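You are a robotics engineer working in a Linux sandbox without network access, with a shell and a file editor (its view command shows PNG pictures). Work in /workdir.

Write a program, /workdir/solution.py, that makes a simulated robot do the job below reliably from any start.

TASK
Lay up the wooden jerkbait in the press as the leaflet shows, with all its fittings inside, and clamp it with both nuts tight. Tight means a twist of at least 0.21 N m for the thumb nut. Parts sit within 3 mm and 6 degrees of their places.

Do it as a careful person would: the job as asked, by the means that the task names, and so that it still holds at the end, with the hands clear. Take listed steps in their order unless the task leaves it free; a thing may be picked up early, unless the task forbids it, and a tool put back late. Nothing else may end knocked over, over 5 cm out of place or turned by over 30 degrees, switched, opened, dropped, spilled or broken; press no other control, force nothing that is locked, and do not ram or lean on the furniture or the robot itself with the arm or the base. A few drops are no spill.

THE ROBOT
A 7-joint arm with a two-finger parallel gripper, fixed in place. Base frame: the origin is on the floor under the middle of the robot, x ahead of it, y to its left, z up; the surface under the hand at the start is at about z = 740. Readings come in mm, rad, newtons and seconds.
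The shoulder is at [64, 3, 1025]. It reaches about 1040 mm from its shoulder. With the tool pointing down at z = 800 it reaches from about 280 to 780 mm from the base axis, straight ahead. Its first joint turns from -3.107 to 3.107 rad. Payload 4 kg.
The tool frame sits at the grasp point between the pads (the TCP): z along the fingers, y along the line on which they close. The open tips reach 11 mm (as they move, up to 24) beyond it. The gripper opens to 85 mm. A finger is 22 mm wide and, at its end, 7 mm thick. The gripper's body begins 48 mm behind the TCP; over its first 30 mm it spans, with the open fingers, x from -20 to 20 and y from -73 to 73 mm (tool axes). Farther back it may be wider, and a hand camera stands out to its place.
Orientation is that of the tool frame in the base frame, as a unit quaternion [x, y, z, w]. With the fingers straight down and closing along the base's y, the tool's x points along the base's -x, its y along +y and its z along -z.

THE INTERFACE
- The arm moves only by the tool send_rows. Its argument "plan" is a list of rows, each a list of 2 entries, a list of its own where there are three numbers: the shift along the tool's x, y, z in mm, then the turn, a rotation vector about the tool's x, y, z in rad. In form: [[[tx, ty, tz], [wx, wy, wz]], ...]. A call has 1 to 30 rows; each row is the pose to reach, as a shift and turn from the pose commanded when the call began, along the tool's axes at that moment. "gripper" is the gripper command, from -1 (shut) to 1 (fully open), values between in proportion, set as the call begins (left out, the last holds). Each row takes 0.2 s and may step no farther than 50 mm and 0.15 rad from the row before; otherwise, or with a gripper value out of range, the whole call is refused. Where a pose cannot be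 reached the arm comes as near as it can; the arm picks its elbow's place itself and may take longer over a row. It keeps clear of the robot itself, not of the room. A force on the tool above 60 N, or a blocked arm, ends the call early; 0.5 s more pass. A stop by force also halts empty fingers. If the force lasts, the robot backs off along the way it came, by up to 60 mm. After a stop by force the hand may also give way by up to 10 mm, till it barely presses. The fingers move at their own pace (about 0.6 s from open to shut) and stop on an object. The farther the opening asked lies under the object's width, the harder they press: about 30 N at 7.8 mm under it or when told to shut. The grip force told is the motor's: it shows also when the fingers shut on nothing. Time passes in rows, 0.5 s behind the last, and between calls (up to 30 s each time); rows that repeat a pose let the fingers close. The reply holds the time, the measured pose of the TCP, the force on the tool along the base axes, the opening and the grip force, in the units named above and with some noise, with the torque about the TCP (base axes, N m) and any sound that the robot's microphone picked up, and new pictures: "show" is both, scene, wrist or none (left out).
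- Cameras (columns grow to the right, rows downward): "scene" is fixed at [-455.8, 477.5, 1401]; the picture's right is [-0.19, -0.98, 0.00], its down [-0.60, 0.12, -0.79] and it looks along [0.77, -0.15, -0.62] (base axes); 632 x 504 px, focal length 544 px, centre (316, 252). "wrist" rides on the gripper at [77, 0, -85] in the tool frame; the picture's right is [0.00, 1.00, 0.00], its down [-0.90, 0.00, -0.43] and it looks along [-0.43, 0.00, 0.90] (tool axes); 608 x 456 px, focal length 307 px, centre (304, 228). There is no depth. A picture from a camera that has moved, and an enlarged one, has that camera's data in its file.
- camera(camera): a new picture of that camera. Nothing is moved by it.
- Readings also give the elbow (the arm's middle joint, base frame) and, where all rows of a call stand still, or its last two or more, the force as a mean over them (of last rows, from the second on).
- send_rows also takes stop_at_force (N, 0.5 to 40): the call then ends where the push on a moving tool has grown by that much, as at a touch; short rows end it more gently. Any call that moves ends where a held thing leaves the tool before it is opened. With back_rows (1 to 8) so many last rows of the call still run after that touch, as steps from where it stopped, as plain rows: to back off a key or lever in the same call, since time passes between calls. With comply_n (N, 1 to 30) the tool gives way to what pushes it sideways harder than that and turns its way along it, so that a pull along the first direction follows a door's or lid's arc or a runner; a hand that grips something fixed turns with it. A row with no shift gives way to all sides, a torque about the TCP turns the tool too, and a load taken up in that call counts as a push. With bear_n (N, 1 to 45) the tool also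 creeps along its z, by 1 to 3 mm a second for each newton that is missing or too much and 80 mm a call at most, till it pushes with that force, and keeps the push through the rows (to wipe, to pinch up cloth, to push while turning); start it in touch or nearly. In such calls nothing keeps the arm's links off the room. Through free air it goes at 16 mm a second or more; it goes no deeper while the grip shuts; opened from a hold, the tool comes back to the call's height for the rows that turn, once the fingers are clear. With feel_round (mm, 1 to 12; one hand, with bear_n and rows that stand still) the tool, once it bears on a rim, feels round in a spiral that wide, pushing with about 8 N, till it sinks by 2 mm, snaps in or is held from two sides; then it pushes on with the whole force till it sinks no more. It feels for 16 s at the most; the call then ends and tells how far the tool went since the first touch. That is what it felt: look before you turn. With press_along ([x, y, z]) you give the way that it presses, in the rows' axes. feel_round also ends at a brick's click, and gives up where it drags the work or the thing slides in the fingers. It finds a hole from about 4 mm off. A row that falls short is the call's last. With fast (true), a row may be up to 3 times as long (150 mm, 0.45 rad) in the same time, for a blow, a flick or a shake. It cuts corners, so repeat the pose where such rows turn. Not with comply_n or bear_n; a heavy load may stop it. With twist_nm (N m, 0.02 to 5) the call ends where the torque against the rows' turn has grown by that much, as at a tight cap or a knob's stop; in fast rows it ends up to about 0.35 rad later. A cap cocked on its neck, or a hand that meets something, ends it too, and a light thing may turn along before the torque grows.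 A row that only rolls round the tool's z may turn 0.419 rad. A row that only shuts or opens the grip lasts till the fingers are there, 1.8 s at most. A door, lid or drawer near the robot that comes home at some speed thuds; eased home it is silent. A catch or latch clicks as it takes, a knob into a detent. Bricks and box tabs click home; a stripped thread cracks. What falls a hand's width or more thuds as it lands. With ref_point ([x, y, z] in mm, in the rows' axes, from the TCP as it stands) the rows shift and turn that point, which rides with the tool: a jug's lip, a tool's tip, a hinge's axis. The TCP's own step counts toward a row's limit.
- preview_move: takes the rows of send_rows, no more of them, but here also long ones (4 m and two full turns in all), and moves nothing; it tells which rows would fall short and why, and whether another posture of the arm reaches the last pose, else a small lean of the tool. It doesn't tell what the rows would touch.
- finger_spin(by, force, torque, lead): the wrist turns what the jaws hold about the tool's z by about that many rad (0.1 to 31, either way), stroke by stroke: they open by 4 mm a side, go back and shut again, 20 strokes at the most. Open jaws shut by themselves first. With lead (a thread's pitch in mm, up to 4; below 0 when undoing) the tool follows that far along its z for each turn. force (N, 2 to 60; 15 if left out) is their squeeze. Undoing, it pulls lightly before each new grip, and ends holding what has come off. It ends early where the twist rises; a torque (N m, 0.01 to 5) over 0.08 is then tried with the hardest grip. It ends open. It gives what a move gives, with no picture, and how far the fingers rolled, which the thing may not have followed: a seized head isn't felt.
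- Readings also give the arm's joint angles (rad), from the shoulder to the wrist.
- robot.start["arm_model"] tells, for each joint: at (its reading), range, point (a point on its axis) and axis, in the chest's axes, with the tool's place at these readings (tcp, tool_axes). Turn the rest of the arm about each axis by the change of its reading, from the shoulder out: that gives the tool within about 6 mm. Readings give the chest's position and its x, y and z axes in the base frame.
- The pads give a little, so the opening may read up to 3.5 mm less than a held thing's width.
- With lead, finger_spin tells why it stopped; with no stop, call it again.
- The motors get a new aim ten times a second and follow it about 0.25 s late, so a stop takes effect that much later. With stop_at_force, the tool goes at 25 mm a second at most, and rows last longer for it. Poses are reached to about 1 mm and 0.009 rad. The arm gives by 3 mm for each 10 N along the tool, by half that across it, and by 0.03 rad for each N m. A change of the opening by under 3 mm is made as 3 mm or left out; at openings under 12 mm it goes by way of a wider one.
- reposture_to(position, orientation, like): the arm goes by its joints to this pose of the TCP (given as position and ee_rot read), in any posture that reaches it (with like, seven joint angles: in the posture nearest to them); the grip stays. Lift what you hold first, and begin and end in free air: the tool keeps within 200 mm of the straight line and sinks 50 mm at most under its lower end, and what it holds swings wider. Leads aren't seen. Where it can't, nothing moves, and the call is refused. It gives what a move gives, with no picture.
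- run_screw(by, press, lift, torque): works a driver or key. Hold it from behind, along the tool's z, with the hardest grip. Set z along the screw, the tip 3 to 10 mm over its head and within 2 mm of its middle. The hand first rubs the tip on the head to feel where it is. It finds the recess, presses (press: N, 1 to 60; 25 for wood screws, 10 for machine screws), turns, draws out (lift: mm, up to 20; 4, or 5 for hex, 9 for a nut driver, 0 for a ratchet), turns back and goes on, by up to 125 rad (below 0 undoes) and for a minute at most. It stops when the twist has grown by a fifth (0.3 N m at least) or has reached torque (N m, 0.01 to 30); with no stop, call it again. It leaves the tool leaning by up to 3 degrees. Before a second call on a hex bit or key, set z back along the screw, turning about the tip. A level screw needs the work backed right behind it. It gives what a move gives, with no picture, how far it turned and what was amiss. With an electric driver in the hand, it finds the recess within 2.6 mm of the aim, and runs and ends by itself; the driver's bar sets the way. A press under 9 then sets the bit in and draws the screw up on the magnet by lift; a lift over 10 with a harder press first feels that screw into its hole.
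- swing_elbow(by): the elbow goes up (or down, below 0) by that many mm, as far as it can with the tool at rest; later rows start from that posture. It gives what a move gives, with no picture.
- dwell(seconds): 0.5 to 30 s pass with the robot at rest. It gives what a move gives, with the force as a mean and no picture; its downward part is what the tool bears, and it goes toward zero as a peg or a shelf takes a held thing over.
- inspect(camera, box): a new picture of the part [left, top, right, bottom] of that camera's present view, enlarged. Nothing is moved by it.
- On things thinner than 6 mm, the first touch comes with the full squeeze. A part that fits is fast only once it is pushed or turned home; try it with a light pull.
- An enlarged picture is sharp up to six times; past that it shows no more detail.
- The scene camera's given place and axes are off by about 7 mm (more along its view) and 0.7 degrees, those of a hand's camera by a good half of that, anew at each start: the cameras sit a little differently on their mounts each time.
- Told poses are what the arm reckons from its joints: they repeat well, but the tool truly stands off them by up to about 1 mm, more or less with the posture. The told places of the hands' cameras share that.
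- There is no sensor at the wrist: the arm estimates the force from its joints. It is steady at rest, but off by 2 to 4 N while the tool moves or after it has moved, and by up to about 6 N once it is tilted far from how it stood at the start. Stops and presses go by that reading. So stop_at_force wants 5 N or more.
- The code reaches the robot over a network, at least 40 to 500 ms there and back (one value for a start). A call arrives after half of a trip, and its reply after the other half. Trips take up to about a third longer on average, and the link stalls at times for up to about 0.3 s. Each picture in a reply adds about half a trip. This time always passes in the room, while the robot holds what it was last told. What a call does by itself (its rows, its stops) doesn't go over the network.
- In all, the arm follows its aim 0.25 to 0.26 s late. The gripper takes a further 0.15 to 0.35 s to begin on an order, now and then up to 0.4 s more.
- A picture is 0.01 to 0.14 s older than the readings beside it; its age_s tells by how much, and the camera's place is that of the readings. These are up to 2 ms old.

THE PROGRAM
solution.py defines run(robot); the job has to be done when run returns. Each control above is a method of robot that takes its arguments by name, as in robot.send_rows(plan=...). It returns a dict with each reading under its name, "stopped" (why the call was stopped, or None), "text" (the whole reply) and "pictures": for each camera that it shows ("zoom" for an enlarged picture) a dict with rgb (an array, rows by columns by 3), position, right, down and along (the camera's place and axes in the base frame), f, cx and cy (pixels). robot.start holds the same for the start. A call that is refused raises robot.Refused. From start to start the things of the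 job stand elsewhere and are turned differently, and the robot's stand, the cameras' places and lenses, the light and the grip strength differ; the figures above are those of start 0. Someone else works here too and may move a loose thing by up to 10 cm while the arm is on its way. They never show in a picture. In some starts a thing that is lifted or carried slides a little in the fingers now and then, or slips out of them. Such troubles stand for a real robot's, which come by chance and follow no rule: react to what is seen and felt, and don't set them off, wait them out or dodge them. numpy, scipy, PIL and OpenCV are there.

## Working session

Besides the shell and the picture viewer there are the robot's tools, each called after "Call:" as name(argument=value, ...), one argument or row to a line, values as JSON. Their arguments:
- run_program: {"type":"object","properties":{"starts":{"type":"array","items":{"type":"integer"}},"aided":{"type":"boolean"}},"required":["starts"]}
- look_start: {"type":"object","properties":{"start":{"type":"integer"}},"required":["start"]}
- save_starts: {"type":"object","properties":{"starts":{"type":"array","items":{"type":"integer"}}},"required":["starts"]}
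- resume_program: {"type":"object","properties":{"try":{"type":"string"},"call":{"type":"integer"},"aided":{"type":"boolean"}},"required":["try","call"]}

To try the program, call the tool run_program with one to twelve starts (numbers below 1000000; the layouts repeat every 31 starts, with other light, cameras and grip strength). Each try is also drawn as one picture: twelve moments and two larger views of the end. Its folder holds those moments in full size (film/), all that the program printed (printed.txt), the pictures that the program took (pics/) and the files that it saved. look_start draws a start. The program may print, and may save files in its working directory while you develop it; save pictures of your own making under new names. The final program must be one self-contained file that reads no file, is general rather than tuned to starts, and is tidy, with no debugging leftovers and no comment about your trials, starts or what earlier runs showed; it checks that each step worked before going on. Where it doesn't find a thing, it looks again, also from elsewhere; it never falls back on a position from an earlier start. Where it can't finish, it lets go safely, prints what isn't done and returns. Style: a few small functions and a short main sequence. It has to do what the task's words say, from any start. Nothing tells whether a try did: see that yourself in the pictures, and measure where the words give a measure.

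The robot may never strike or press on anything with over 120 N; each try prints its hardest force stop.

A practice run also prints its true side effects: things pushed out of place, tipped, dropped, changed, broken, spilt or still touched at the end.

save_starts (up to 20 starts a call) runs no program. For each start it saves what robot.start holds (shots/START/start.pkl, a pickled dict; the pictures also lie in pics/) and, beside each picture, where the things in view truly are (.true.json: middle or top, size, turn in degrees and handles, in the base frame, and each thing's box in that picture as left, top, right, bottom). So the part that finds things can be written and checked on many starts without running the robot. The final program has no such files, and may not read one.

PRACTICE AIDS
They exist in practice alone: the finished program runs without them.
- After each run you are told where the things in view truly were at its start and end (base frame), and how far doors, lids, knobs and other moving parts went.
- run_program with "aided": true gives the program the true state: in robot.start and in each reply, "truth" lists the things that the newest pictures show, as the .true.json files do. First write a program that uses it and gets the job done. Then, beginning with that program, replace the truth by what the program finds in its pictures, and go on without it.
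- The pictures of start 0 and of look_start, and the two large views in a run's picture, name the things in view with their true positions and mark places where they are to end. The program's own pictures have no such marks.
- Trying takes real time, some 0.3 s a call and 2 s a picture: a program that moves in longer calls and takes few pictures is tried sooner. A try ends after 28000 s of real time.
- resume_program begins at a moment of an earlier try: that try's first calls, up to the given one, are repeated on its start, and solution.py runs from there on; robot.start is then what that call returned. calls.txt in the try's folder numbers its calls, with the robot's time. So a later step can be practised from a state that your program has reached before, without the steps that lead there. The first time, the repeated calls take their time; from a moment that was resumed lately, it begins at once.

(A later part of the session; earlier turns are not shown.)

View /workdir/dev/t1.png

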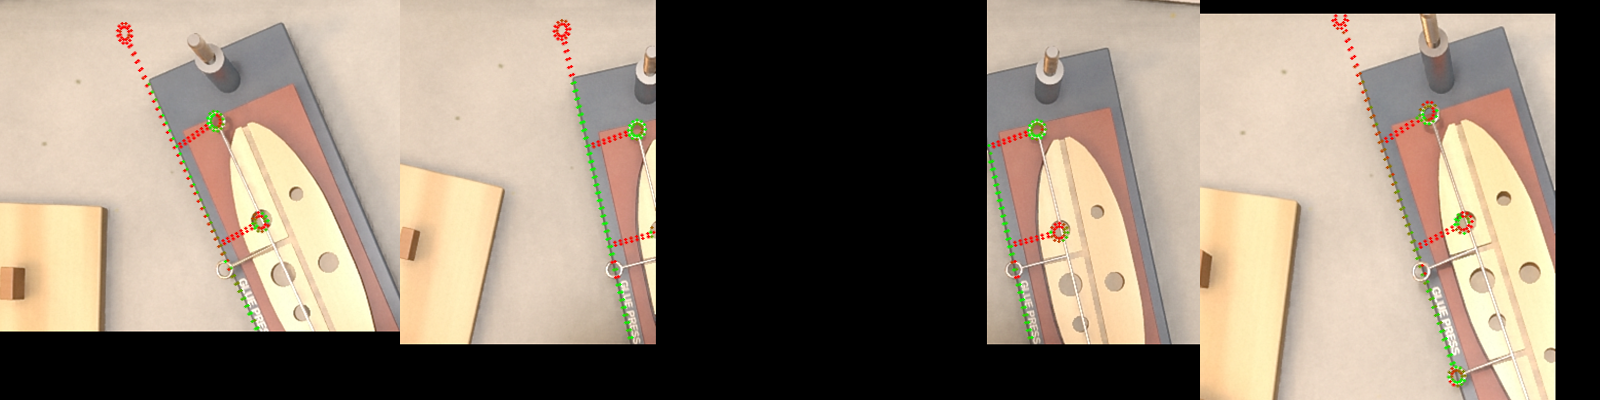

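```bash
cd /workdir && wc -l src/*.py && cat src/a_base.py src/b_shapes.py
```

```text
   95 src/a_base.py
  108 src/b_shapes.py
  209 src/c_vision.py
  192 src/d_arm.py
  317 src/e_parts.py
  513 src/f_job.py
   12 src/z_main.py
 1446 total
"""Lay up the wooden jerkbait in its press and clamp it with both thumb nuts.

Every part is found by fitting a model of its edges to pictures from the wrist
camera. Poses are 4 x 4 matrices; lengths are in mm, angles in rad.
"""
import contextlib
import itertools

import cv2
import numpy as np
from numpy.linalg import inv, norm
from scipy import fft
from scipy.interpolate import PchipInterpolator
from scipy.spatial.transform import Rotation

TABLE = 740.0
FACE = TABLE + 32       # the height of the lure's joint in the press
SHOULDER = np.array([60.0, 0.0, 1025.0])
UP = np.array([0.0, 0.0, 1.0])


class Trouble(Exception):
    """A step did not work out."""


# ---------------------------------------------------------------- geometry

def pose(shift=(0, 0, 0), turn=(0, 0, 0)):
    T = np.eye(4)
    T[:3, :3] = cv2.Rodrigues(np.array(turn, float))[0]
    T[:3, 3] = shift
    return T


def at(x=0.0, y=0.0, z=0.0, yaw=0.0):
    return pose((x, y, z), (0, 0, yaw))


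def pitched(angle):
    return pose(turn=(0, angle, 0))


def rolled(angle):
    return pose(turn=(angle, 0, 0))


def turn_of(T):
    return Rotation.from_matrix(T[:3, :3]).as_rotvec()


def apply(T, points):
    return np.asarray(points, float) @ T[:3, :3].T + T[:3, 3]


def unit(v):
    return v / np.maximum(norm(v, axis=-1, keepdims=True), 1e-9)


def wrap(angle):
    return (angle + np.pi) % (2 * np.pi) - np.pi


def azimuth(p):
    return np.arctan2(p[1] - SHOULDER[1], p[0] - SHOULDER[0])


def radius(p):
    return norm(p[:2] - SHOULDER[:2])


def tilt(T):
    return np.arccos(np.clip(abs(T[2, 2]), 0, 1))


def resemblance(A, B):
    """2 if two tool poses put the finger tips in much the same places, 3 if they also lean alike, else 0."""
    alike = norm(apply(A - B, (0, 0, 20))) < 9 and abs(A[:3, 1] @ B[:3, 1]) > 0.92
    return alike * (2 + (A[:3, 2] @ B[:3, 2] > 0.98))


DOWN = rolled(np.pi)


def to_polar(T):
    """A tool pose as azimuth, radius, height, heading against the azimuth, and lean."""
    q = Rotation.from_matrix((T @ DOWN)[:3, :3]).as_quat()
    heading, p = 2 * np.arctan2(q[2], q[3]), T[:3, 3]
    lean = turn_of(at(yaw=-azimuth(p)) @ T @ DOWN @ at(yaw=-heading) @ at(yaw=azimuth(p)))
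    return np.array([azimuth(p), radius(p), p[2], wrap(heading - azimuth(p)), lean[0], lean[1]])


def from_polar(az, r, z, heading=0.0, lean_x=0.0, lean_y=0.0):
    return at(*SHOULDER[:2], 0, az) @ pose((r, 0, z), (lean_x, lean_y, 0)) @ at(yaw=heading) @ DOWN


# ---------------------------------------------------------------- the parts' shapes
# Edges are rows of: point, direction, the normals of the two faces that meet
# there, and whether it is a crease (else it shows only as a silhouette).

def edge_rows(start, end, normal_a, normal_b, crease):
    columns = np.broadcast_arrays((start + end) / 2, unit(end - start), normal_a, normal_b)
    return np.column_stack([*columns, np.full(len(start), float(crease))])


def polygon(corners, step=5.0, closed=True):
    corners = np.array(corners, float)
    pairs = zip(corners, np.roll(corners, -1, 0) if closed else corners[1:])
    points = [np.linspace(a, b, max(1, round(norm(b - a) / step)), endpoint=False) for a, b in pairs]
    return np.vstack(points + [corners[:1] if closed else corners[-1:]])


def circle(r, x=0.0, y=0.0, count=24):
    angles = np.linspace(0, 2 * np.pi, count + 1)
    return (x, y) + r / np.cos(np.pi / count) ** 0.8 * np.c_[np.cos(angles), np.sin(angles)]


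def rectangle(length, width, step=6.0):
    return polygon(np.array([(-1, -1), (1, -1), (1, 1), (-1, 1)]) * (length / 2, width / 2), step)


def grid(x0, x1, y0, y1):
    return np.mgrid[x0:x1 + 1:2.5, y0:y1 + 1:2.5].reshape(2, -1).T


def fish(xs, widths, grow=0.0):
    """A lure outline, head towards -x."""
    x = np.linspace(xs[0], xs[-1], 41)
    w = PchipInterpolator(xs, widths)(x) + grow
    x[[0, -1]] += (-grow, grow)
    return np.vstack([np.c_[x, -w], [(x[-1], 0)], np.c_[x, w][::-1], [(x[0], 0), (x[0], -w[0])]])


def raised(outline, z):
    return np.c_[outline, np.full(len(outline), float(z))]


def marks(outline, z, facing=UP):
    """A line on a flat face."""
    ring = raised(outline, z)
    return edge_rows(ring[:-1], ring[1:], facing, facing, True)


def loft(*levels, upright=0, skip=()):
    """The edges of a convex body through (outline, z) levels, from the bottom up."""
    rings = [raised(*level) for level in levels]
    bands = [unit(np.cross(np.diff(a, axis=0), b[1:] + b[:-1] - a[1:] - a[:-1])) for a, b in zip(rings, rings[1:])]
    faces = [-UP] + bands + [UP]
    rows = [edge_rows(ring[:-1], ring[1:], faces[i], faces[i + 1], True)
            for i, ring in enumerate(rings) if i not in skip]
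    for a, b, band in zip(rings, rings[1:], bands):
        if upright and b[0, 2] - a[0, 2] > 3:
            cuts = [a[:-1] + (b - a)[:-1] * t for t in np.linspace(0.05, 0.95, upright + 1)]
            rows += [edge_rows(c, d, np.roll(band, 1, 0), band, False) for c, d in zip(cuts, cuts[1:])]
    return np.vstack(rows)


def rod(*levels, x=0.0, y=0.0, **options):
    return loft(*[(circle(r, x, y), z) for r, z in levels], **options)


def peg_edges(r):
    return rod((r - 1.2, -10), (r, -8.8), (r, 8.8), (r - 1.2, 10), upright=10)


LURE_X = [-100, -91, -82, -72, -60, -45, -20, 0, 10, 20, 30, 60, 75, 90, 100]
LURE_W = [4.6, 12.2, 16.9, 20.4, 23.4, 26, 26.9, 26.75, 26.3, 25.2, 23.6, 18, 14.3, 10, 6.9]
FLANK_X = [-96, -88, -82, -72, -60, -45, -20, 0, 10, 20, 30, 60, 75, 90, 96]
FLANK_W = [3.4, 9.5, 12.6, 16.3, 19.3, 21.9, 22.6, 22.7, 22.3, 21.2, 19.6, 13.9, 10.2, 5.9, 4.1]
OUTLINE, FLANK = fish(LURE_X, LURE_W), fish(FLANK_X, FLANK_W)
HOLES = [(-46, -12.5, 6.2), (-12, -13.5, 7.4), (13, -12.5, 5.1), (-8, 13.5, 6.2), (-52, 12, 4.3), (40, 11, 4.3)]
DROPS = [(-29, -26.5), (34, -23)]
STUDS = (-135.0, 135.0)

PLATE_EDGES = np.vstack([marks(rectangle(310, 90, 10), -17), marks(rectangle(230, 72), -11)]
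                        + [rod((4, 33), (4, 40), (3, 41), x=x, upright=6, skip=[0, 1]) for x in STUDS])
FRAME_EDGES = np.vstack([PLATE_EDGES] + [rod((8, -17), (8, 17), x=x, upright=6, skip=[0]) for x in STUDS])
PRESS_EDGES = np.vstack([FRAME_EDGES, marks(fish(LURE_X, LURE_W, 0.8), -11)])
GROOVED_EDGES = np.vstack(
    [marks(OUTLINE, 0)] + [marks(circle(r, x, y), 0) for x, y, r in HOLES]
    + [marks(polygon([(-97, y), (97, y)], 8, False), 0) for y in (-2, 2)]
    + [marks(polygon([(x + dx, -3), (x + dx, y)], 5, False), 0) for x, y in DROPS for dx in (-2, 2)])
PLAIN_EDGES = np.vstack(
    [loft((OUTLINE, 0), (OUTLINE, 11), (FLANK, 17)), marks(circle(5, -75, 3.4), 17), marks(circle(1.8, -75, 3.4, 12), 17)])
EYELET_EDGES = np.vstack([marks(circle(r, x, y, 12), 0.8) for r in (3.6, 5.6)
                          for x, y in [(-107.6, 0), (107.6, 0)] + [(x, -34.6) for x, _ in DROPS]])
HARNESS_EDGES = np.vstack(
    [EYELET_EDGES] + [marks(polygon([(-102, side), (102, side)], 5, False), 0.8) for side in (-1, 1)]
    + [marks(polygon([(x + side, -2), (x + side, -29)], 4, False), 0.8) for x, _ in DROPS for side in (-1, 1)])
BAR_EDGES = np.vstack(
    [loft((rectangle(300, 28), 0), (rectangle(300, 28), 16))] + [marks(circle(5.25, x), 16) for x in STUDS])
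NUT_EDGES = np.vstack(
    [rod((15.3, 5), (15.3, 15.7), (14, 17), upright=4), marks(circle(5.1), 17), marks(circle(8.5), 0, -UP)])
BOARD_EDGES = np.vstack([marks(rectangle(240, 310, 10), 0), marks(rectangle(160, 100, 4) - (25, 55), 6)])
BOARD_TOPS = np.vstack([raised(grid(-120, 120, -155, 155), -1.5), raised(grid(-105, 55, -105, -5), 4.5)]
                       + [raised(grid(67, 111, y - 4, y + 4), 4.5) for y in (-90, 90)])
LEAFLET_FOOT = marks(polygon([(-210, 0), (210, 0)], 6, False), 0)
LEAFLET_EDGES = np.vstack([LEAFLET_FOOT] + [edge_rows(side[:-1], side[1:], UP, UP, True) for side in
                                            [np.linspace((x, 0, 0), (x, 141, 265), 40) for x in (-210, 210)]])
WALL_FOOT = marks(polygon([(0, 0), (300, 0)], 6, False), 0)
TABLE_CORNER = np.vstack([WALL_FOOT, marks(polygon([(0, 0), (0, 600)], 12, False), 0)])
LEAFLET_SHEET = np.vstack([np.linspace((x, 0, 0), (x, 141, 265), 20) for x in range(-210, 211, 15)])
```

```bash
cd /workdir && cat src/c_vision.py
```

```text
# ---------------------------------------------------------------- seeing

MOUNT = pose((77, 0, -85)) @ pitched(-np.radians(25.45)) @ at(yaw=np.pi / 2)


def tip_depth(width):
    """How far the finger tips reach beyond the TCP at this opening."""
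    return np.sqrt(57.15 ** 2 - (width / 2 - 5.83) ** 2) - 33.1


def hand_boxes(width):
    """The hand as boxes (low corner, high corner) in the tool frame, on the side of +y."""
    y, tip = width / 2, tip_depth(width)
    return np.array([[(-11, y, tip - 12), (11, y + 6.6, tip)],
                     [(-11, y, tip - 38), (11, y + 13, tip - 12)],
                     [(-19, np.clip(7, y - 4, y), tip - 54), (19, y + 19, tip - 41)],
                     [(-19, np.clip(7, y - 16, y), -48), (19, y + 35, tip - 52)],
                     [(-20, 0, -78), (20, 73, -48)],
                     [(-48, 0, -360), (48, 48, -78)],
                     [(45, 0, -120), (102, 48, -72)]])


def hand_corners(width):
    """The corners of each of these boxes, on both sides."""
    return np.array([[list(itertools.product(*(box * (1, side, 1)).T)) for side in (1, -1)] for box in hand_boxes(width)])


def edge_field(image, blur=0.7):
    """Colour gradients as complex numbers with the angle doubled, and their noise level."""
    smooth = cv2.GaussianBlur(np.sqrt(image.astype(np.float32) + 4), (0, 0), blur)
    gradient = cv2.Sobel(smooth, -1, 1, 0) + 1j * cv2.Sobel(smooth, -1, 0, 1)
    field = (gradient.astype(np.complex64) ** 2).sum(2)
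    return field, max(6 * float(np.median(abs(field[::3, ::3]))), 0.1)


def blurred(field, sigma):
    return cv2.GaussianBlur(field.real, (0, 0), sigma) + 1j * cv2.GaussianBlur(field.imag, (0, 0), sigma)


def sample(image, uv):
    """Bilinear look-up at pixel places given as complex numbers."""
    uv = np.atleast_2d(uv)
    return cv2.remap(image, uv.real.astype(np.float32), uv.imag.astype(np.float32), cv2.INTER_LINEAR)


class View:
    """One picture with its camera pose, its edges and the part of it that nothing hides."""

    def __init__(self, picture, camera):
        self.rgb, self.f = picture["rgb"], picture["f"]
        self.centre = complex(picture["cx"] - 0.5, picture["cy"] - 0.5)
        self.camera, self.inverse = camera, inv(camera)
        field, self.noise = edge_field(self.rgb)
        self.field = np.dstack([field.real, field.imag])
        self.free = np.zeros(field.shape, np.uint8)
        self.free[2:-2, 2:-2] = 1

    def project(self, points):
        p = apply(self.inverse, points)
        return self.centre + self.f * (p[..., 0] + 1j * p[..., 1]) / np.maximum(p[..., 2], 10)

    def hull(self, points):
        uv = self.project(points)
        return cv2.convexHull(np.c_[uv.real, uv.imag].round().astype(np.int32))

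    def hide(self, points):
        outline = self.hull(points)
        cv2.fillConvexPoly(self.free, outline, 0)
        cv2.polylines(self.free, [outline], True, 0, 5)

    def contour(self, edges, T):
        """The edge points that show: place in the part, pixel, normal, and its change with the place."""
        to_camera = self.inverse @ T
        sight = inv(to_camera)[:3, 3] - edges[:, :3]
        front_a, front_b = (sight * edges[:, 6:9]).sum(1) > 0, (sight * edges[:, 9:12]).sum(1) > 0
        edges = edges[np.where(edges[:, 12] > 0, front_a | front_b, front_a ^ front_b)]
        uv = self.project(apply(T, edges[:, :3]))
        shown = sample(self.free, uv)[0] > 0 if len(uv) else []
        edges, uv = edges[shown], uv[shown]
        normal = 1j * (self.project(apply(T, edges[:, :3] + 0.1 * edges[:, 3:6])) - uv)
        normal /= abs(normal) + 1e-12
        ray = (uv - self.centre) / self.f
        slope = np.c_[normal.real, normal.imag, -(normal * ray.conj()).real]
        slope *= self.f / np.maximum(apply(to_camera, edges[:, :3])[:, 2:], 10)
        return edges[:, :3], uv, normal, slope @ to_camera[:3, :3]

    def nearest_edges(self, uv, normal, sigma):
        """For each point, how far along its normal a matching edge lies, and how sure that is."""
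        steps = np.arange(-np.ceil(2.5 * sigma) - 1, np.ceil(2.5 * sigma) + 1.5, 0.5 if sigma < 3 else 1.0)
        line = uv[:, None] + normal[:, None] * steps
        field = sample(self.field, line).view(np.complex64)[..., 0]
        power = np.maximum(2 * (field * normal[:, None].conj() ** 2).real - abs(field), 0) * sample(self.free, line)
        height = np.sqrt(power)
        before, here, after = height[:, :-2], height[:, 1:-1], height[:, 2:]
        peak = (here > before) & (here >= after)
        shift = 0.5 * (before - after) / np.minimum(before - 2 * here + after, -1e-9)
        offset = steps[1:-1] + np.where(peak, shift, 0) * (steps[1] - steps[0])
        weight = peak * here ** 2 / (here ** 2 + self.noise) * np.exp(-0.5 * (offset / sigma) ** 2)
        pull = weight * here ** 0.5
        return (pull * offset).sum(1) / (pull.sum(1) + 1e-9), weight.max(1)

    def shows(self, points):
        return sample(self.free, self.project(points)).any()

    def pixels(self, points):
        """The colours within the outline of these points."""
        return self.rgb[cv2.fillConvexPoly(np.zeros_like(self.free), self.hull(points), 1) & self.free > 0]


def matches(views, edges, T, tolerance):
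    """Per view: the model's visible points, their slopes, normals, edge offsets, weights and the tolerance in px."""
    for view in views:
        points, uv, normal, slope = view.contour(getattr(view, "edges", edges), T)
        if len(points) >= 4:
            sigma = np.hypot(tolerance * np.median(norm(slope, axis=1)), 0.6)
            yield (points, slope, normal, *view.nearest_edges(uv, normal, sigma), sigma)


def support(views, edges, T, tolerance=0.3):
    """How well the pictures bear out the model (0 to 1); edges of every direction have to be there."""
    found, total = np.zeros((2, 3))
    for _, _, normal, _, weight, _ in matches(views, edges, T, tolerance):
        sector = (abs(np.angle(normal ** 2 * (normal ** 2).sum().conj())) * 0.95).astype(int)
        found += np.bincount(sector, weight, 3)
        total += np.bincount(sector, minlength=3)
    if not total.any():
        return 0.0
    return np.exp(np.average(np.log(found / (total + 5) + 0.05), weights=np.sqrt(total))) - 0.05


def fit(views, edges, guess, slack, coarse=3.0, fine=0.25, head_start=(0, 0, 0)):
    """Move the model onto the pictures' edges; slack is how far each of its six freedoms may be off."""
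    prior = np.diag(1 / np.array(slack, float) ** 2)
    T, moved = guess @ at(*head_start), np.r_[head_start, 0, 0, 0]
    for tolerance in np.geomspace(coarse, fine, 7).repeat(2):
        stiffness, pull = prior.copy(), -prior @ moved
        for points, slope, _, offset, weight, sigma in matches(views, edges, T, tolerance):
            rows = np.c_[slope, np.cross(points, slope)]
            weighted = rows.T * weight / (3 * sigma ** 2)
            stiffness += weighted @ rows
            pull += weighted @ offset
        step = np.linalg.solve(stiffness, pull)
        T, moved = T @ pose(step[:3], step[3:]), moved + step
    return T


def plan_view(views, centre, size, cell, z):
    """The edges of all views, laid on the level plane at height z."""
    steps = (np.arange(size) - size // 2) * cell
    plane = np.dstack([*np.meshgrid(centre[0] + steps, centre[1] + steps), np.full((size, size), z)])
    total, count = np.zeros((size, size), np.complex64), np.zeros((size, size), np.float32)
    for view in views:
        x, y, w, h = 8 * np.array(cv2.boundingRect(sample(view.free, view.project(plane[::8, ::8]))))
        if w and h:
            patch = np.s_[max(y - 8, 0):y + h, max(x - 8, 0):x + w]
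            uv = view.project(plane[patch])
            seen = cv2.erode(sample(view.free, uv), np.ones((3, 3), np.uint8))
            pixels = cell * view.f / (view.camera[2, 3] - z)
            field, _ = edge_field(sample(cv2.GaussianBlur(view.rgb, (0, 0), 0.4 * pixels), uv), 0.5)
            total[patch] += seen * field / (cv2.GaussianBlur(abs(field), (0, 0), 1.5) + 2 * view.noise)
            count[patch] += seen
    return blurred(total / (count + 0.5), 0.8)


class Area:
    """A square piece of the table as some views show it, to be searched for parts."""

    def __init__(self, views, centre, reach, cell):
        self.views, self.centre, self.cell = views, centre[:2], cell
        self.size, self.spectra = fft.next_fast_len(int(2 * reach / cell)), {}

    def match(self, z, places, normals):
        kernel = np.zeros_like(self.spectra[z])
        np.add.at(kernel, (places.imag.round().astype(int), places.real.round().astype(int)), normals ** 2 / len(places))
        return np.maximum(fft.ifft2(self.spectra[z] * fft.fft2(kernel).conj()).real, 0)

    def candidates(self, edges, rest, yaws, count):
        """The poses at which the plan of a part that rests like this matches best."""
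        points, facing = apply(rest, edges[:, :3]), edges[:, 6:12].reshape(-1, 2, 3) @ rest[2, :3] > 1e-3
        shown = np.where(edges[:, 12] > 0, facing.any(1), facing[:, 0] ^ facing[:, 1])
        z = 4 * round(np.median(points[shown, 2]) / 4)
        if z not in self.spectra:
            self.spectra[z] = fft.fft2(plan_view(self.views, self.centre, self.size, self.cell, z))
        place = (points[shown] @ (1, 1j, 0)) / self.cell
        normal = 1j * (edges[shown, 3:6] @ rest[:3, :3].T @ (1, 1j, 0))
        lengthwise = (normal ** 2 * (normal ** 2).sum().conj()).real > 0.7 * abs((normal ** 2).sum())
        best, best_yaw = np.zeros((2, self.size, self.size), np.float32)
        for yaw in yaws:
            turn = np.exp(1j * yaw)
            score = np.prod([self.match(z, place[group] * turn, normal[group] * turn)
                             for group in (lengthwise, ~lengthwise) if group.any()], axis=0)
            best_yaw[score > best] = yaw
            best = np.maximum(best, score)
        rows, columns = np.nonzero((best > 0) & (best == cv2.dilate(best, np.ones((7, 7), np.uint8))))
        places = self.centre + (np.c_[columns, rows] - self.size // 2) * self.cell
        return [at(*places[k], 0, best_yaw[rows[k], columns[k]]) @ rest
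                for k in np.argsort(-best[rows, columns])[:count]]


def finger_edges(width):
    """The edges of both finger pads that the wrist camera sees."""
    y, tip = width / 2 + 0.08, tip_depth(width)
    lines = [((11, y + 6.55, tip - 12), (11, y + 6.55, tip - 6)), ((11, y + 1.54, tip - 35), (11, y + 1.54, tip - 7)),
             ((11, y + 2.2, tip - 37.56), (11, y + 6.2, tip - 37.56)), ((-11, y, tip - 25), (-11, y, tip - 7)),
             ((10.23, y + 1, tip - 2.34), (10.23, y + 6, tip - 2.34)), ((6, y, tip), (-6, y, tip))]
    runs = [np.linspace(a, b, 11) * (1, side, 1) for a, b in lines for side in (-1, 1)]
    return np.vstack([edge_rows(run[:-1], run[1:], -UP, -UP, True) for run in runs])
```

```bash
cd /workdir && cat src/d_arm.py src/e_parts.py
```

```text
# ---------------------------------------------------------------- the arm

HOVER = 75.0
UPPER_ARM, FOREARM = 420.8, 314.3
SPAN = (320.0, 727.0)   # from the shoulder to the wrist
BEND = 1.98             # of the wrist, at most


def wrist_of(T):
    return T[:3, 3] - 309.5 * T[:3, 2] - SHOULDER


def wrist_bend(T):
    """The angle between the forearm and the tool when the elbow is up."""
    wrist = wrist_of(T)
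    span = norm(wrist)
    out = (UPPER_ARM ** 2 - FOREARM ** 2 + span ** 2) / (2 * span)
    elbow = out * unit(wrist) + np.sqrt(UPPER_ARM ** 2 - out ** 2) * unit(UP - unit(wrist) * wrist[2] / span)
    return np.arccos(np.clip(unit(wrist - elbow) @ T[:3, 2], -1, 1))


def reachable(T):
    """Whether the arm gets to this tool pose with some room in its joints."""
    return SPAN[0] < norm(wrist_of(T)) < SPAN[1] and abs(to_polar(T)[3]) < 2.85 and wrist_bend(T) < BEND


def within_reach(T):
    """The pose shifted level until the arm spans it and the wrist bends far enough."""
    wrist = wrist_of(T)
    level = np.sqrt(np.clip(norm(wrist), *SPAN) ** 2 - wrist[2] ** 2)
    T = at(*(level * unit(wrist[:2]) - wrist[:2])) @ T
    for _ in range(10 * (wrist_bend(T) > BEND)):
        T = at(*(80 * min(BEND - wrist_bend(T), 0) * unit(wrist[:2]))) @ T
    return T


def path(start, goal, step, adjust):
    """Poses from start to goal on an arc round the robot, turning the way that the wrist allows."""
    a, b = to_polar(start), to_polar(goal)
    b[0] = a[0] + wrap(b[0] - a[0])
    count = int(abs(b[3] - a[3])) + 1
    while count < 300:
        poses = np.array([adjust(within_reach(from_polar(*p))) for p in np.linspace(a, b, count + 1)])
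        steps = inv(poses[:-1]) @ poses[1:]
        longest = max(max(norm(T[:3, 3]) / step, norm(turn_of(T)) / 0.135) for T in steps)
        if longest <= 1:
            return list(poses[1:])
        count = max(int(count * longest), count + 1)
    raise Trouble("I find no way for the arm")


def above(tool, x=0.0, y=0.0):
    """The pose from which the tool looks at its target and sets off for it."""
    return at(z=HOVER * (1 + tool[2, 2])) @ tool @ at(x, y, -HOVER)


class Arm:
    """Moves the tool and takes pictures; keeps track of the pose last commanded."""

    SCATTER = np.diag([0.3, 0.3, 0.3, 0.003, 0.003, 0.003]) ** 2

    def __init__(self, robot):
        self.robot, self.mount = robot, MOUNT
        self.lens = robot.start["pictures"]["wrist"]
        self.read(robot.start)
        self.forget_aim()

    def read(self, reply):
        self.reply, self.width = reply, max(reply["grip_width"], 0.0)
        self.tool = pose(reply["position"], Rotation.from_quat(reply["ee_rot"]).as_rotvec())

    def forget_aim(self):
        self.aim, self.doubt = self.tool.copy(), 100 * self.SCATTER

    def update_aim(self, aim, in_free_air):
        """The tool lands scattered round the commanded pose: a Kalman filter finds that pose again."""
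        carry = np.eye(6)
        carry[:3, 3:] = np.cross(np.eye(3), aim[:3, 3] - self.aim[:3, 3]).T
        self.aim, self.doubt = aim, carry @ self.doubt @ carry.T + 0.01 * self.SCATTER
        error = np.r_[self.tool[:3, 3] - aim[:3, 3], turn_of(self.tool @ inv(aim))]
        if in_free_air and (norm(error[:3]) > 3 or norm(error[3:]) > 0.03):
            self.forget_aim()
        elif in_free_air:
            gain = self.doubt @ inv(self.doubt + self.SCATTER)
            fix = gain @ error
            self.aim = pose(aim[:3, 3] + fix[:3], turn_of(pose(turn=fix[3:]) @ aim))
            self.doubt -= gain @ self.doubt

    def follow(self, poses, **options):
        """Go through the poses; True if the force or twist limit that was asked for ended the move."""
        for first in range(0, max(len(poses) - 1, 1), 24):
            leg = poses[first:first + 25]
            plan = [[T[:3, 3].tolist(), turn_of(T).tolist()] for T in inv(self.aim) @ leg]
            try:
                self.read(self.robot.send_rows(plan=plan, **options))
            except self.robot.Refused as refusal:
                raise Trouble(f"a move was refused: {refusal}") from None
            stop, miss = self.reply["stopped"], inv(leg[-1]) @ self.tool
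            if stop or norm(miss[:3, 3]) > 12 or norm(turn_of(miss)) > 0.1:
                self.forget_aim()
                if stop and "asked" in stop:
                    return True
                raise Trouble(stop or "the arm fell short")
            self.update_aim(leg[-1], norm(plan[-1][0]) > 3 and not set(options) - {"gripper"})
        return False

    def move(self, *goals, step=45.0, adjust=lambda T: T, **options):
        poses = [self.aim]
        for goal in goals:
            poses += path(poses[-1], goal, step, adjust)
        return self.follow(poses[1:] + poses[-1:], **options)

    def feel_to(self, goal, force, step=1.5):
        """Go gently to the pose; returns how far short of it the tool ends."""
        self.move(goal, step=step, stop_at_force=force)
        short = (goal[:3, 3] - self.tool[:3, 3]) @ unit(goal[:3, 2] - UP)
        log("  feel", self.reply["stopped"] and "stop", "short", round(short, 2), self.reply["force"])
        return short

    def grip(self, width):
        self.follow([self.aim], gripper=float(np.clip(width / 42.5 - 1, -1, 1)))
        return self.width

    def picture(self, box=None):
        if box is None:
            picture = self.robot.camera(camera="wrist")["pictures"]["wrist"]
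        else:
            picture = self.robot.inspect(camera="wrist", box=[int(b) for b in box])["pictures"]["zoom"]
        axes = np.column_stack([picture[name] for name in ("right", "down", "along")])
        self.tool[:3, :3] = Rotation.from_matrix(axes @ MOUNT[:3, :3].T).as_matrix()
        return picture

    def box_round(self, points):
        """The part of the wrist picture that holds these points."""
        p = apply(inv(self.tool @ self.mount), points)
        uv = self.lens["f"] * p[:, :2] / np.maximum(p[:, 2:], 10) + (self.lens["cx"], self.lens["cy"])
        full = np.array(self.lens["rgb"].shape[1::-1])
        size = full * np.clip((np.ptp(uv, axis=0) / full).max(), 0.2, 1)
        low = np.clip((uv.min(0) + uv.max(0) - size) / 2, 0, full - size)
        return np.r_[low, low + size].round()

    def look(self, box=None):
        view = View(self.picture(box), self.tool @ self.mount)
        for block in np.concatenate(hand_corners(self.width)[:5]):
            view.hide(apply(self.tool, block))
        return view

    def look_in_tiles(self, count):
        """The whole picture, enlarged piece by piece; the pieces overlap."""
        full = np.array(self.lens["rgb"].shape[1::-1])
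        size = (full * (1 / count + 0.03)).round()
        return [self.look(np.r_[low, low + size]) for low in itertools.product(*np.linspace(0, full - size, count).round().T)]

    def unwind(self):
        """Take up the plain posture: elbow up, tool down, camera outwards."""
        az, r, z = to_polar(self.tool)[:3]
        for goal in (from_polar(az, 430, max(z, 1020), heading) for heading in (0, 1.0, 2.0)):
            try:
                self.read(self.robot.reposture_to(
                    position=goal[:3, 3].tolist(), orientation=Rotation.from_matrix(goal[:3, :3]).as_quat().tolist(),
                    like=[az, 0.3, 0, 1.5, 0, 1.3, to_polar(goal)[3]]))
                return self.forget_aim()
            except self.robot.Refused:
                pass

    def keep_posture(self):
        """Unwind if the elbow has swung out or the wrist has flipped, which would leave the joints no room."""
        _, _, upper_arm, _, forearm, wrist, _ = self.reply["joint angles"]
        if abs(upper_arm) > 1.0 or abs(forearm) > 1.4 or wrist < 0 or not reachable(self.aim):
            self.unwind()

    def calibrate(self):
        """Find how the wrist camera sits on its mount from where it sees the finger pads."""
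        views = []
        for width in (42, 64, 85):
            edges = finger_edges(self.grip(width))
            for side in (-1, 1):
                points = edges[edges[:, 1] * side > 0, :3]
                box = self.box_round(apply(self.tool, np.vstack([points - 6, points + 6])))
                views.append(View(self.picture(box), MOUNT))
                views[-1].edges = edges
        for reach in (4, 9):
            shifts = np.array(list(itertools.product(range(-reach, reach + 1), repeat=3))) * (2, 2, 3) @ MOUNT[:3, :3].T
            guesses = sorted((at(*shift) for shift in shifts), key=lambda T: -support(views, None, T, 1.0))
            fits = [fit(views, None, T, (5, 5, 5, 0.01, 0.01, 0.01), 1.5, 0.05) for T in guesses[:2 * reach]]
            best = max(fits, key=lambda T: support(views, None, T, 0.15))
            if support(views, None, best, 0.15) > 0.65:
                break
        self.mount = inv(best) @ MOUNT
        log("calibration", support(views, None, best, 0.15), best[:3, 3], turn_of(best) * 1000)


# ---------------------------------------------------------------- the parts

def turns(count, span=2 * np.pi):
    return np.arange(count) * span / count


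class Part:
    """A thing on the table: its shape, how it may rest, how to hold it and where it belongs."""

    symmetric = False                           # about its own z axis
    cell = 2.0                                  # the grain of the search for it
    least = 0.45                                # the least score that counts as seeing it
    slack = (8, 8, 5, 0.05, 0.08, 0.1)          # how far a guess of its pose may be off
    slide = (2, 0.3, 2, 0.005, 0.002, 0.005)    # how far it may be off between the fingers
    tint = None                                 # the range of its log of red over green
    release = -0.5                              # how far above its seat the hand brings it
    least_bite = 1.5                            # how far past its core the pads have to get

    def __init__(self, name, edges, heights, width=0.0, holds=(), floor=0.0, host=None, seat=at(), entry=0.0, deck=0.0):
        self.name, self.edges, self.points = name, edges, edges[:, :3]
        self.rests = [(at(z=TABLE + z), turns(180)) for z in heights]
        self.width = width                      # between the fingers
        self.holds = holds                      # points to aim the fingers at
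        self.core = [np.add(hold, (x, 0, 0)) for hold in holds for x in range(-15, 16, 2)]
        self.floor = floor                      # how low on it the finger tips may go
        self.host, self.seat = host, seat
        self.entry = entry                      # how far above its seat it starts to go in
        self.deck = deck                        # how low on the host the finger tips may go
        self.landmarks = host and host.edges    # the host's edges that guide it in
        self.showing = edges                    # its own edges that tell whether it is in
        self.pose, self.last_seen, self.placed = None, None, False
        self.misses, self.tried = [], []        # places where it was not, and tool poses used on it

    def lose(self, near):
        self.pose, self.last_seen = None, near

    def doubt(self):
        self.misses.append(self.pose[:3, 3])
        self.pose = None

    def seen_at(self, T):
        self.pose, self.last_seen = T, T[:3, 3]

    def equal_poses(self):
        return [self.pose]

    def seats(self):
        return [self.seat]

    def squeezed(self, grasp):
        return grasp

    def span(self, grasp):
        """Its width between the fingers."""
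        return self.width

    def opening(self, grasp):
        return self.span(grasp) + 12

    def handicap(self, grasp):
        """What speaks against this grasp itself."""
        return 0.01 * norm(grasp[:2, 3] - self.holds[0][:2])

    def approaches(self, T):
        """Turns of the tool against the part, which lies at T."""
        return [at(yaw=yaw) @ DOWN @ pitched(a) for yaw in (0, np.pi) for a in np.arange(-0.3, 0.8, 0.15)]

    def grasp(self, T, hold, turn):
        """The tool pose in the part's frame that is as deep as the floor allows."""
        grasp = at(*hold) @ turn @ at(z=-tip_depth(self.width))
        return grasp @ at(z=(self.floor - lowest_finger(grasp, self.width)) / grasp[2, 2])

    def grasps(self, T):
        """The tool poses in the part's frame that have it well between the pads."""
        for hold, turn in itertools.product(self.holds, self.approaches(T)):
            grasp = self.grasp(T, hold, turn)
            if (T @ grasp)[2, 2] < -0.4 and self.bite(grasp) > self.least_bite + 0.5:
                yield grasp

    def bite(self, grasp):
        """How far its core lies within the outline of the pads."""
        x, _, z = apply(inv(grasp), self.core).T
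        return np.minimum(11.5 - abs(x), tip_depth(self.span(grasp)) - z).max()

    def tool_at(self, seat, grasp, height=None):
        """The tool pose with the part at this height over its seat, by default where it is let go."""
        if height is None:
            height = max(self.deck + 0.5 - lowest_finger(seat @ grasp, self.width), self.release)
        return self.host.pose @ at(z=height) @ seat @ grasp

    def nearest_seat(self):
        return min((self.host.pose @ seat for seat in self.seats()), key=lambda T: norm(T - self.pose))

    def offset(self):
        """How far its farthest point is from where it belongs."""
        T = inv(self.host.pose) @ self.pose
        points = [(0, 0, -10), (0, 0, 10)] if self.symmetric else self.points
        return min(norm(apply(T, points) - apply(seat, points), axis=1).max() for seat in self.seats())

    def sits(self):
        return self.offset() < max(2.5, self.entry / 5)


class Harness(Part):
    slide = (2, 0.3, 0.7, 0.1, 0.002, 0.005)
    least_bite = -1.5

    def squeezed(self, grasp):
        """The squeeze rolls the wire until it lies square to the pads."""
        return rolled(-np.arctan(grasp[2, 1] / grasp[1, 1])) @ grasp

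    def approaches(self, T):
        on_stands = abs(T[2, 3] - TABLE - 22) < 4 and len(self.tried) < 2
        return [at(yaw=yaw) @ DOWN @ rolled(a) @ pitched(b) for yaw in (0, np.pi)
                for a in np.arange(-0.6, 0.61, 0.1) for b in ((0, 0.15) if on_stands else (-0.4, 0.4))]

    def grasp(self, T, hold, turn):
        """Where the wire lies flat, only the corners of the pads get down beside it."""
        x, depth = (8.5 * np.sign(turn[2, 0]), 1.7) if abs(turn[2, 0]) > 0.25 else (0, -self.floor)
        return at(*hold) @ turn @ at(x, 0, depth - tip_depth(self.width))


class Bar(Part):
    def seats(self):
        return [self.seat, self.seat @ at(yaw=np.pi)]

    def handicap(self, grasp):
        """With neither hole in the camera's view, a slide along the bar would go unseen."""
        holes = apply(inv(grasp @ MOUNT), [(x, 0, 16) for x in STUDS])
        return 0.01 * abs(grasp[0, 3]) + 3 * (not any(-0.6 * z < y < 0 for _, y, z in holes))


class Round(Part):
    """A part that is the same all round, and may have fallen over."""

    symmetric, cell = True, 1.0
    slack = (4, 4, 4, 0.15, 0.15, 0.001)
    slide = (0.7, 0.3, 1.5, 0.005, 0.08, 0.001)
    ledge = 0.0                                 # the least height of what it needs to lean on

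    def seats(self):
        return [self.seat @ at(yaw=yaw) for yaw in turns(24)]

    def opening(self, grasp):
        return self.span(grasp) + (9 if tilt(self.pose) < 0.25 else 6)

    def handicap(self, grasp):
        """Seen end on, its lean between the fingers can't be judged."""
        return 2 * (abs(unit(apply(grasp, MOUNT[:3, 3]))[2]) > 0.95) + 6 / max(self.bite(grasp), 1)

    def approaches(self, T):
        if T[2, 2] > 0.97:
            return [at(yaw=yaw) @ DOWN @ pitched(a) for yaw in turns(24) for a in (0, 0.12, 0.25, 0.4)]
        uphill = np.arctan2(T[2, 1], T[2, 0])
        return [at(yaw=uphill + yaw) @ DOWN @ pitched(a) for yaw in (0, np.pi) for a in np.arange(-0.8, 1.25, 0.1)]

    def grasp(self, T, hold, turn):
        """A part that has fallen is taken with the fingers' corners, just above what it lies or leans on."""
        if T[2, 2] > 0.97:
            return super().grasp(T, hold, turn)
        ground = apply(T, self.points)[:, 2].min() - 0.3 + self.ledge * (tilt(T) < 1.3)
        grasp = at(*hold) @ turn @ at(z=8 - tip_depth(self.width))
        options = [G @ at(z=-max((self.points[:, 2].min() + 3 - lowest_finger(G, self.width)) / -G[2, 2],
                                 (ground - lowest_finger(T @ G, self.width)) / max(-(T @ G)[2, 2], 0.1), 0))
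                   for G in (grasp @ at(x) for x in range(-12, 13))]
        return max(options, key=self.bite)


class Peg(Round):
    ledge = 7.0

    def __init__(self, name, r, tint, host, hole):
        super().__init__(name, peg_edges(r), (), 2 * r, [(0, 0, 5)], 0, host, at(*hole[:2], 2), 8)
        self.tint, self.showing = tint, self.edges[self.points[:, 2] > 0]
        self.core = [(0, 0, z) for z in range(-7, 8)]
        self.rests = ([(at(z=TABLE + z + 10), [0]) for z in (0, 9, 15, 26)]
                      + [(at(z=TABLE + z + r) @ pitched(np.pi / 2), turns(12, np.pi)) for z in (0, 9, 18, 32)]
                      + [(at(z=TABLE + z + 9) @ pitched(0.9), turns(16)) for z in (0, 9)])

    def equal_poses(self):
        return [self.pose, self.pose @ DOWN]

    def span(self, grasp):
        return 20.0 if abs(grasp[2, 1]) > 0.7 else self.width

    def grasps(self, T):
        """One that lies against something is taken with the edges of the pads, by its sides or by its ends."""
        yield from super().grasps(T)
        r, heading = self.width / 2, np.arctan2(T[1, 2], T[0, 2])
        if abs(T[2, 2]) < 0.2:
            for yaw, (across, x, span) in itertools.product(turns(2), [(0, 10, 2 * r), (np.pi / 2, 12.5 - r, 20)]):
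                tool = at(*T[:3, 3], heading + yaw + across) @ DOWN @ at(z=r - 0.7 - tip_depth(span))
                yield from (inv(T) @ tool @ at(side * x) for side in (-1, 1))


class Nut(Round):
    release = 7.0

    def __init__(self, name, host, x):
        super().__init__(name, NUT_EDGES, (), 30.6, [(0, 0, 11)], 4.5, host, at(x, 0, 33), 8, 33)
        self.landmarks, self.core = PLATE_EDGES, [(0, 0, z) for z in range(9, 14)]
        self.rests = ([(at(z=TABLE + z), [0]) for z in (0, 9, 15, 68)]
                      + [(at(z=TABLE + z + 14) @ pitched(a) @ at(z=-9), turns(16)) for z in (0, 9) for a in (0.5, 1, 1.57)])

    def on_stud(self):
        T = inv(self.host.pose @ self.seat) @ self.pose
        return norm(T[:2, 3]) < 4 and T[2, 3] < self.entry + 5 and T[2, 2] > 0.98


def bill_of_parts():
    """The press, the board with the fittings, and the parts in the order of the leaflet."""
    board = Part("fittings board", BOARD_EDGES, ())
    board.rests = [(at(z=TABLE + 9), yaws) for yaws in turns(180).reshape(2, -1)]
    press = Part("press", PRESS_EDGES, [32])
    press.least = 0.3
    grooved = Part("grooved half", GROOVED_EDGES, [22], 53.6, [(x, 0, -3) for x in (-10, -25, 0)], -9.5, press, at(), 6, -11)
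    harness = Harness("wire harness", HARNESS_EDGES, [22, 6], 2, [(x, 0, 0) for x in (2, -46, 50)], -3.5, grooved, at(z=-2), 4, 0.6)
    harness.showing = EYELET_EDGES
    grey, beech, red = (-0.2, 0.33), (0.4, 0.7), (0.75, 3.0)
    pegs = [Peg(name, hole[2] - gap, tint, grooved, hole) for (name, gap, tint), hole in zip(
        [("medium weight", 0.4, grey), ("large weight", 0.4, grey), ("small weight", 0.4, grey),
         ("rattle", 0.4, red), ("head dowel", 0.3, beech), ("tail dowel", 0.3, beech)], HOLES)]
    plain = Part("plain half", PLAIN_EDGES, [6], 53.6, [(x, 0, 9) for x in (-5, 3, -22)], 2.5, grooved, at(), 12)
    bar = Bar("clamp bar", BAR_EDGES, [12], 28, [(x, 0, 11) for x in (55, -55, 70, -70, 40, -40)], 3, press, at(z=17), 24, 17)
    bar.landmarks = FRAME_EDGES
    nuts = [Nut(f"{end} nut", press, x) for end, x in zip(("head", "tail"), STUDS)]
    return press, board, [grooved, harness, *pegs, plain, bar, *nuts]


def off_colour(part, views, T):
    """How far the colour at this pose is from the part's own; glare may whiten more than half of it."""
    if part.tint is None:
        return 0.0
    pixels = np.vstack([view.pixels(apply(T, 0.7 * part.points)) for view in views] + [(1, 1, 1)]) + 3.0
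    tint = np.quantile(np.log(pixels[:, 0] / pixels[:, 1]), 0.7)
    return 1.5 * abs(tint - np.clip(tint, *part.tint))


def likeness(part, views, T, tolerance):
    """How much the pictures look like this part at this pose, by its edges and its colour."""
    score = support(views, part.edges, T, tolerance)
    return score - off_colour(part, views, T) if score > 0.25 else score


def levelled(T):
    return pose(T[:3, 3], turn_of(pose(turn=np.cross(T[:3, 2], UP)) @ T))


def refine(part, views, guess, edges, slack=None):
    """The best score and pose near the guess; the part lies level unless the pictures say otherwise."""
    slack = np.array(slack or part.slack)
    fits = [(0.0, fit(views, edges, guess, slack, coarse)) for coarse in (1.0, 2.5 * part.cell)]
    fits += [(0.04, fit(views, edges, levelled(T), slack * (1, 1, 1, 0.02, 0.02, 1), 1.0)) for _, T in fits if T[2, 2] > 0.99]
    scored = [(support(views, edges, T), bonus, T) for bonus, T in fits]
    score, _, T = max(scored, key=lambda entry: entry[0] + entry[1])
    return score, T


def sightings(part, area, vacant, effort):
    """Fitted poses of the part at vacant places of the area, each with its score."""
    guesses = [(T, [view for view in area.views if view.shows(apply(T, part.points[::7]))])
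               for rest, yaws in part.rests for T in area.candidates(part.edges, rest, yaws, 20 * effort) if vacant(part, T)]
    guesses.sort(key=lambda guess: -likeness(part, guess[1], guess[0], part.cell))
    tried = []
    for T, views in guesses:
        if len(tried) < (12 if part.symmetric else 6) * effort and sum(norm(T[:2, 3] - p) < 8 for p in tried) < 2 + effort:
            tried.append(T[:2, 3])
            T = fit(views, part.edges, T, part.slack, 2 * part.cell)
            score = likeness(part, views, T, 0.25 * part.cell) * (1 if len(views) > 1 else 0.7)
            yield score - 0.1 * min(sum(norm(T[:2, 3] - miss[:2]) < 8 for miss in part.misses), 3), T, part


def regauge(part, view, tool, grasp, trust=0.15):
    """The grasp as this view shows it; it takes clear evidence to believe that the part has slid or swung."""
    spin = at(yaw=np.arctan2(grasp[1, 1], grasp[0, 1]) - np.pi / 2) if part.symmetric else at()
    pinch = at(z=tip_depth(part.width) - 6)
    rest, wide = inv(grasp @ pinch) @ spin, np.array(part.slide) + (6, 0, 3, 0, 0, 0)
    options = ([(1.0, 0, (0, 0, 0), part.slide)] + [(0.45, 0, (x, 0, z), wide) for x in (-5, 5) for z in (0, 4)]
               + [(0.0, a, (0, 0, 0), wide + (0, 0, 0, 0, 0.15, 0)) for a in (-0.4, -0.2, 0, 0.2, 0.4)])
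    fits = [(odds, fit([view], part.edges, tool @ pinch @ pitched(a) @ rest, slack, 2.0, head_start=shift @ rest[:3, :3]))
            for odds, a, shift, slack in options]
    odds, T = max(fits, key=lambda pair: trust * pair[0] + support([view], part.edges, pair[1]))
    log("  in hand", odds, round(support([view], part.edges, T), 2), "moved", (inv(tool) @ T)[:3, 3] - inv(grasp)[:3, 3], turn_of(inv(tool) @ T @ inv(spin) @ grasp) * 1000)
    grasp = spin @ inv(T) @ tool
    return regauge(part, view, tool, grasp, 0.0) if part.symmetric and trust and odds < 1 else grasp


def clearance(tool, width, obstacles):
    """How far the hand stays from the nearest of these points."""
    points = apply(inv(tool), obstacles[norm(obstacles - tool[:3, 3], axis=1) < 400])
    points[:, 1] = abs(points[:, 1])
    boxes = hand_boxes(width)
    boxes[:2, 0, 1] = 0
    outside = np.maximum(boxes[:, :1] - points, points - boxes[:, 1:])
    return (norm(np.maximum(outside, 0), axis=2) + np.minimum(outside.max(2), 0)).min(initial=99)


def lowest_finger(tool, width):
    """The height of the lowest corner of the finger tips."""
    return apply(tool, [(x, y, tip_depth(width)) for x in (-11, 11) for y in (-width / 2 - 5, width / 2 + 5)])[:, 2].min()


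def lowest_body(tool):
    return apply(tool, hand_corners(40)[3:])[..., 2].min()


def awkwardness(tool, width, obstacles):
    """What speaks against working at this tool pose; infinite if it can't be done."""
    if not (reachable(tool) and reachable(at(z=25) @ tool)) or lowest_body(tool) < TABLE + 22:
        return np.inf
    gap, heading = clearance(tool, width, obstacles), abs(to_polar(tool)[3])
    if gap < 0.3:
        return np.inf
    stretch = max(norm(wrist_of(tool)) - 700, 0) + norm(within_reach(above(tool)) - above(tool))
    return 3 * tilt(tool) + 2 * tilt(tool) ** 2 + 0.1 * heading + 2 * max(heading - 2.2, 0) + 6 / (gap + 1) + stretch / 40
```

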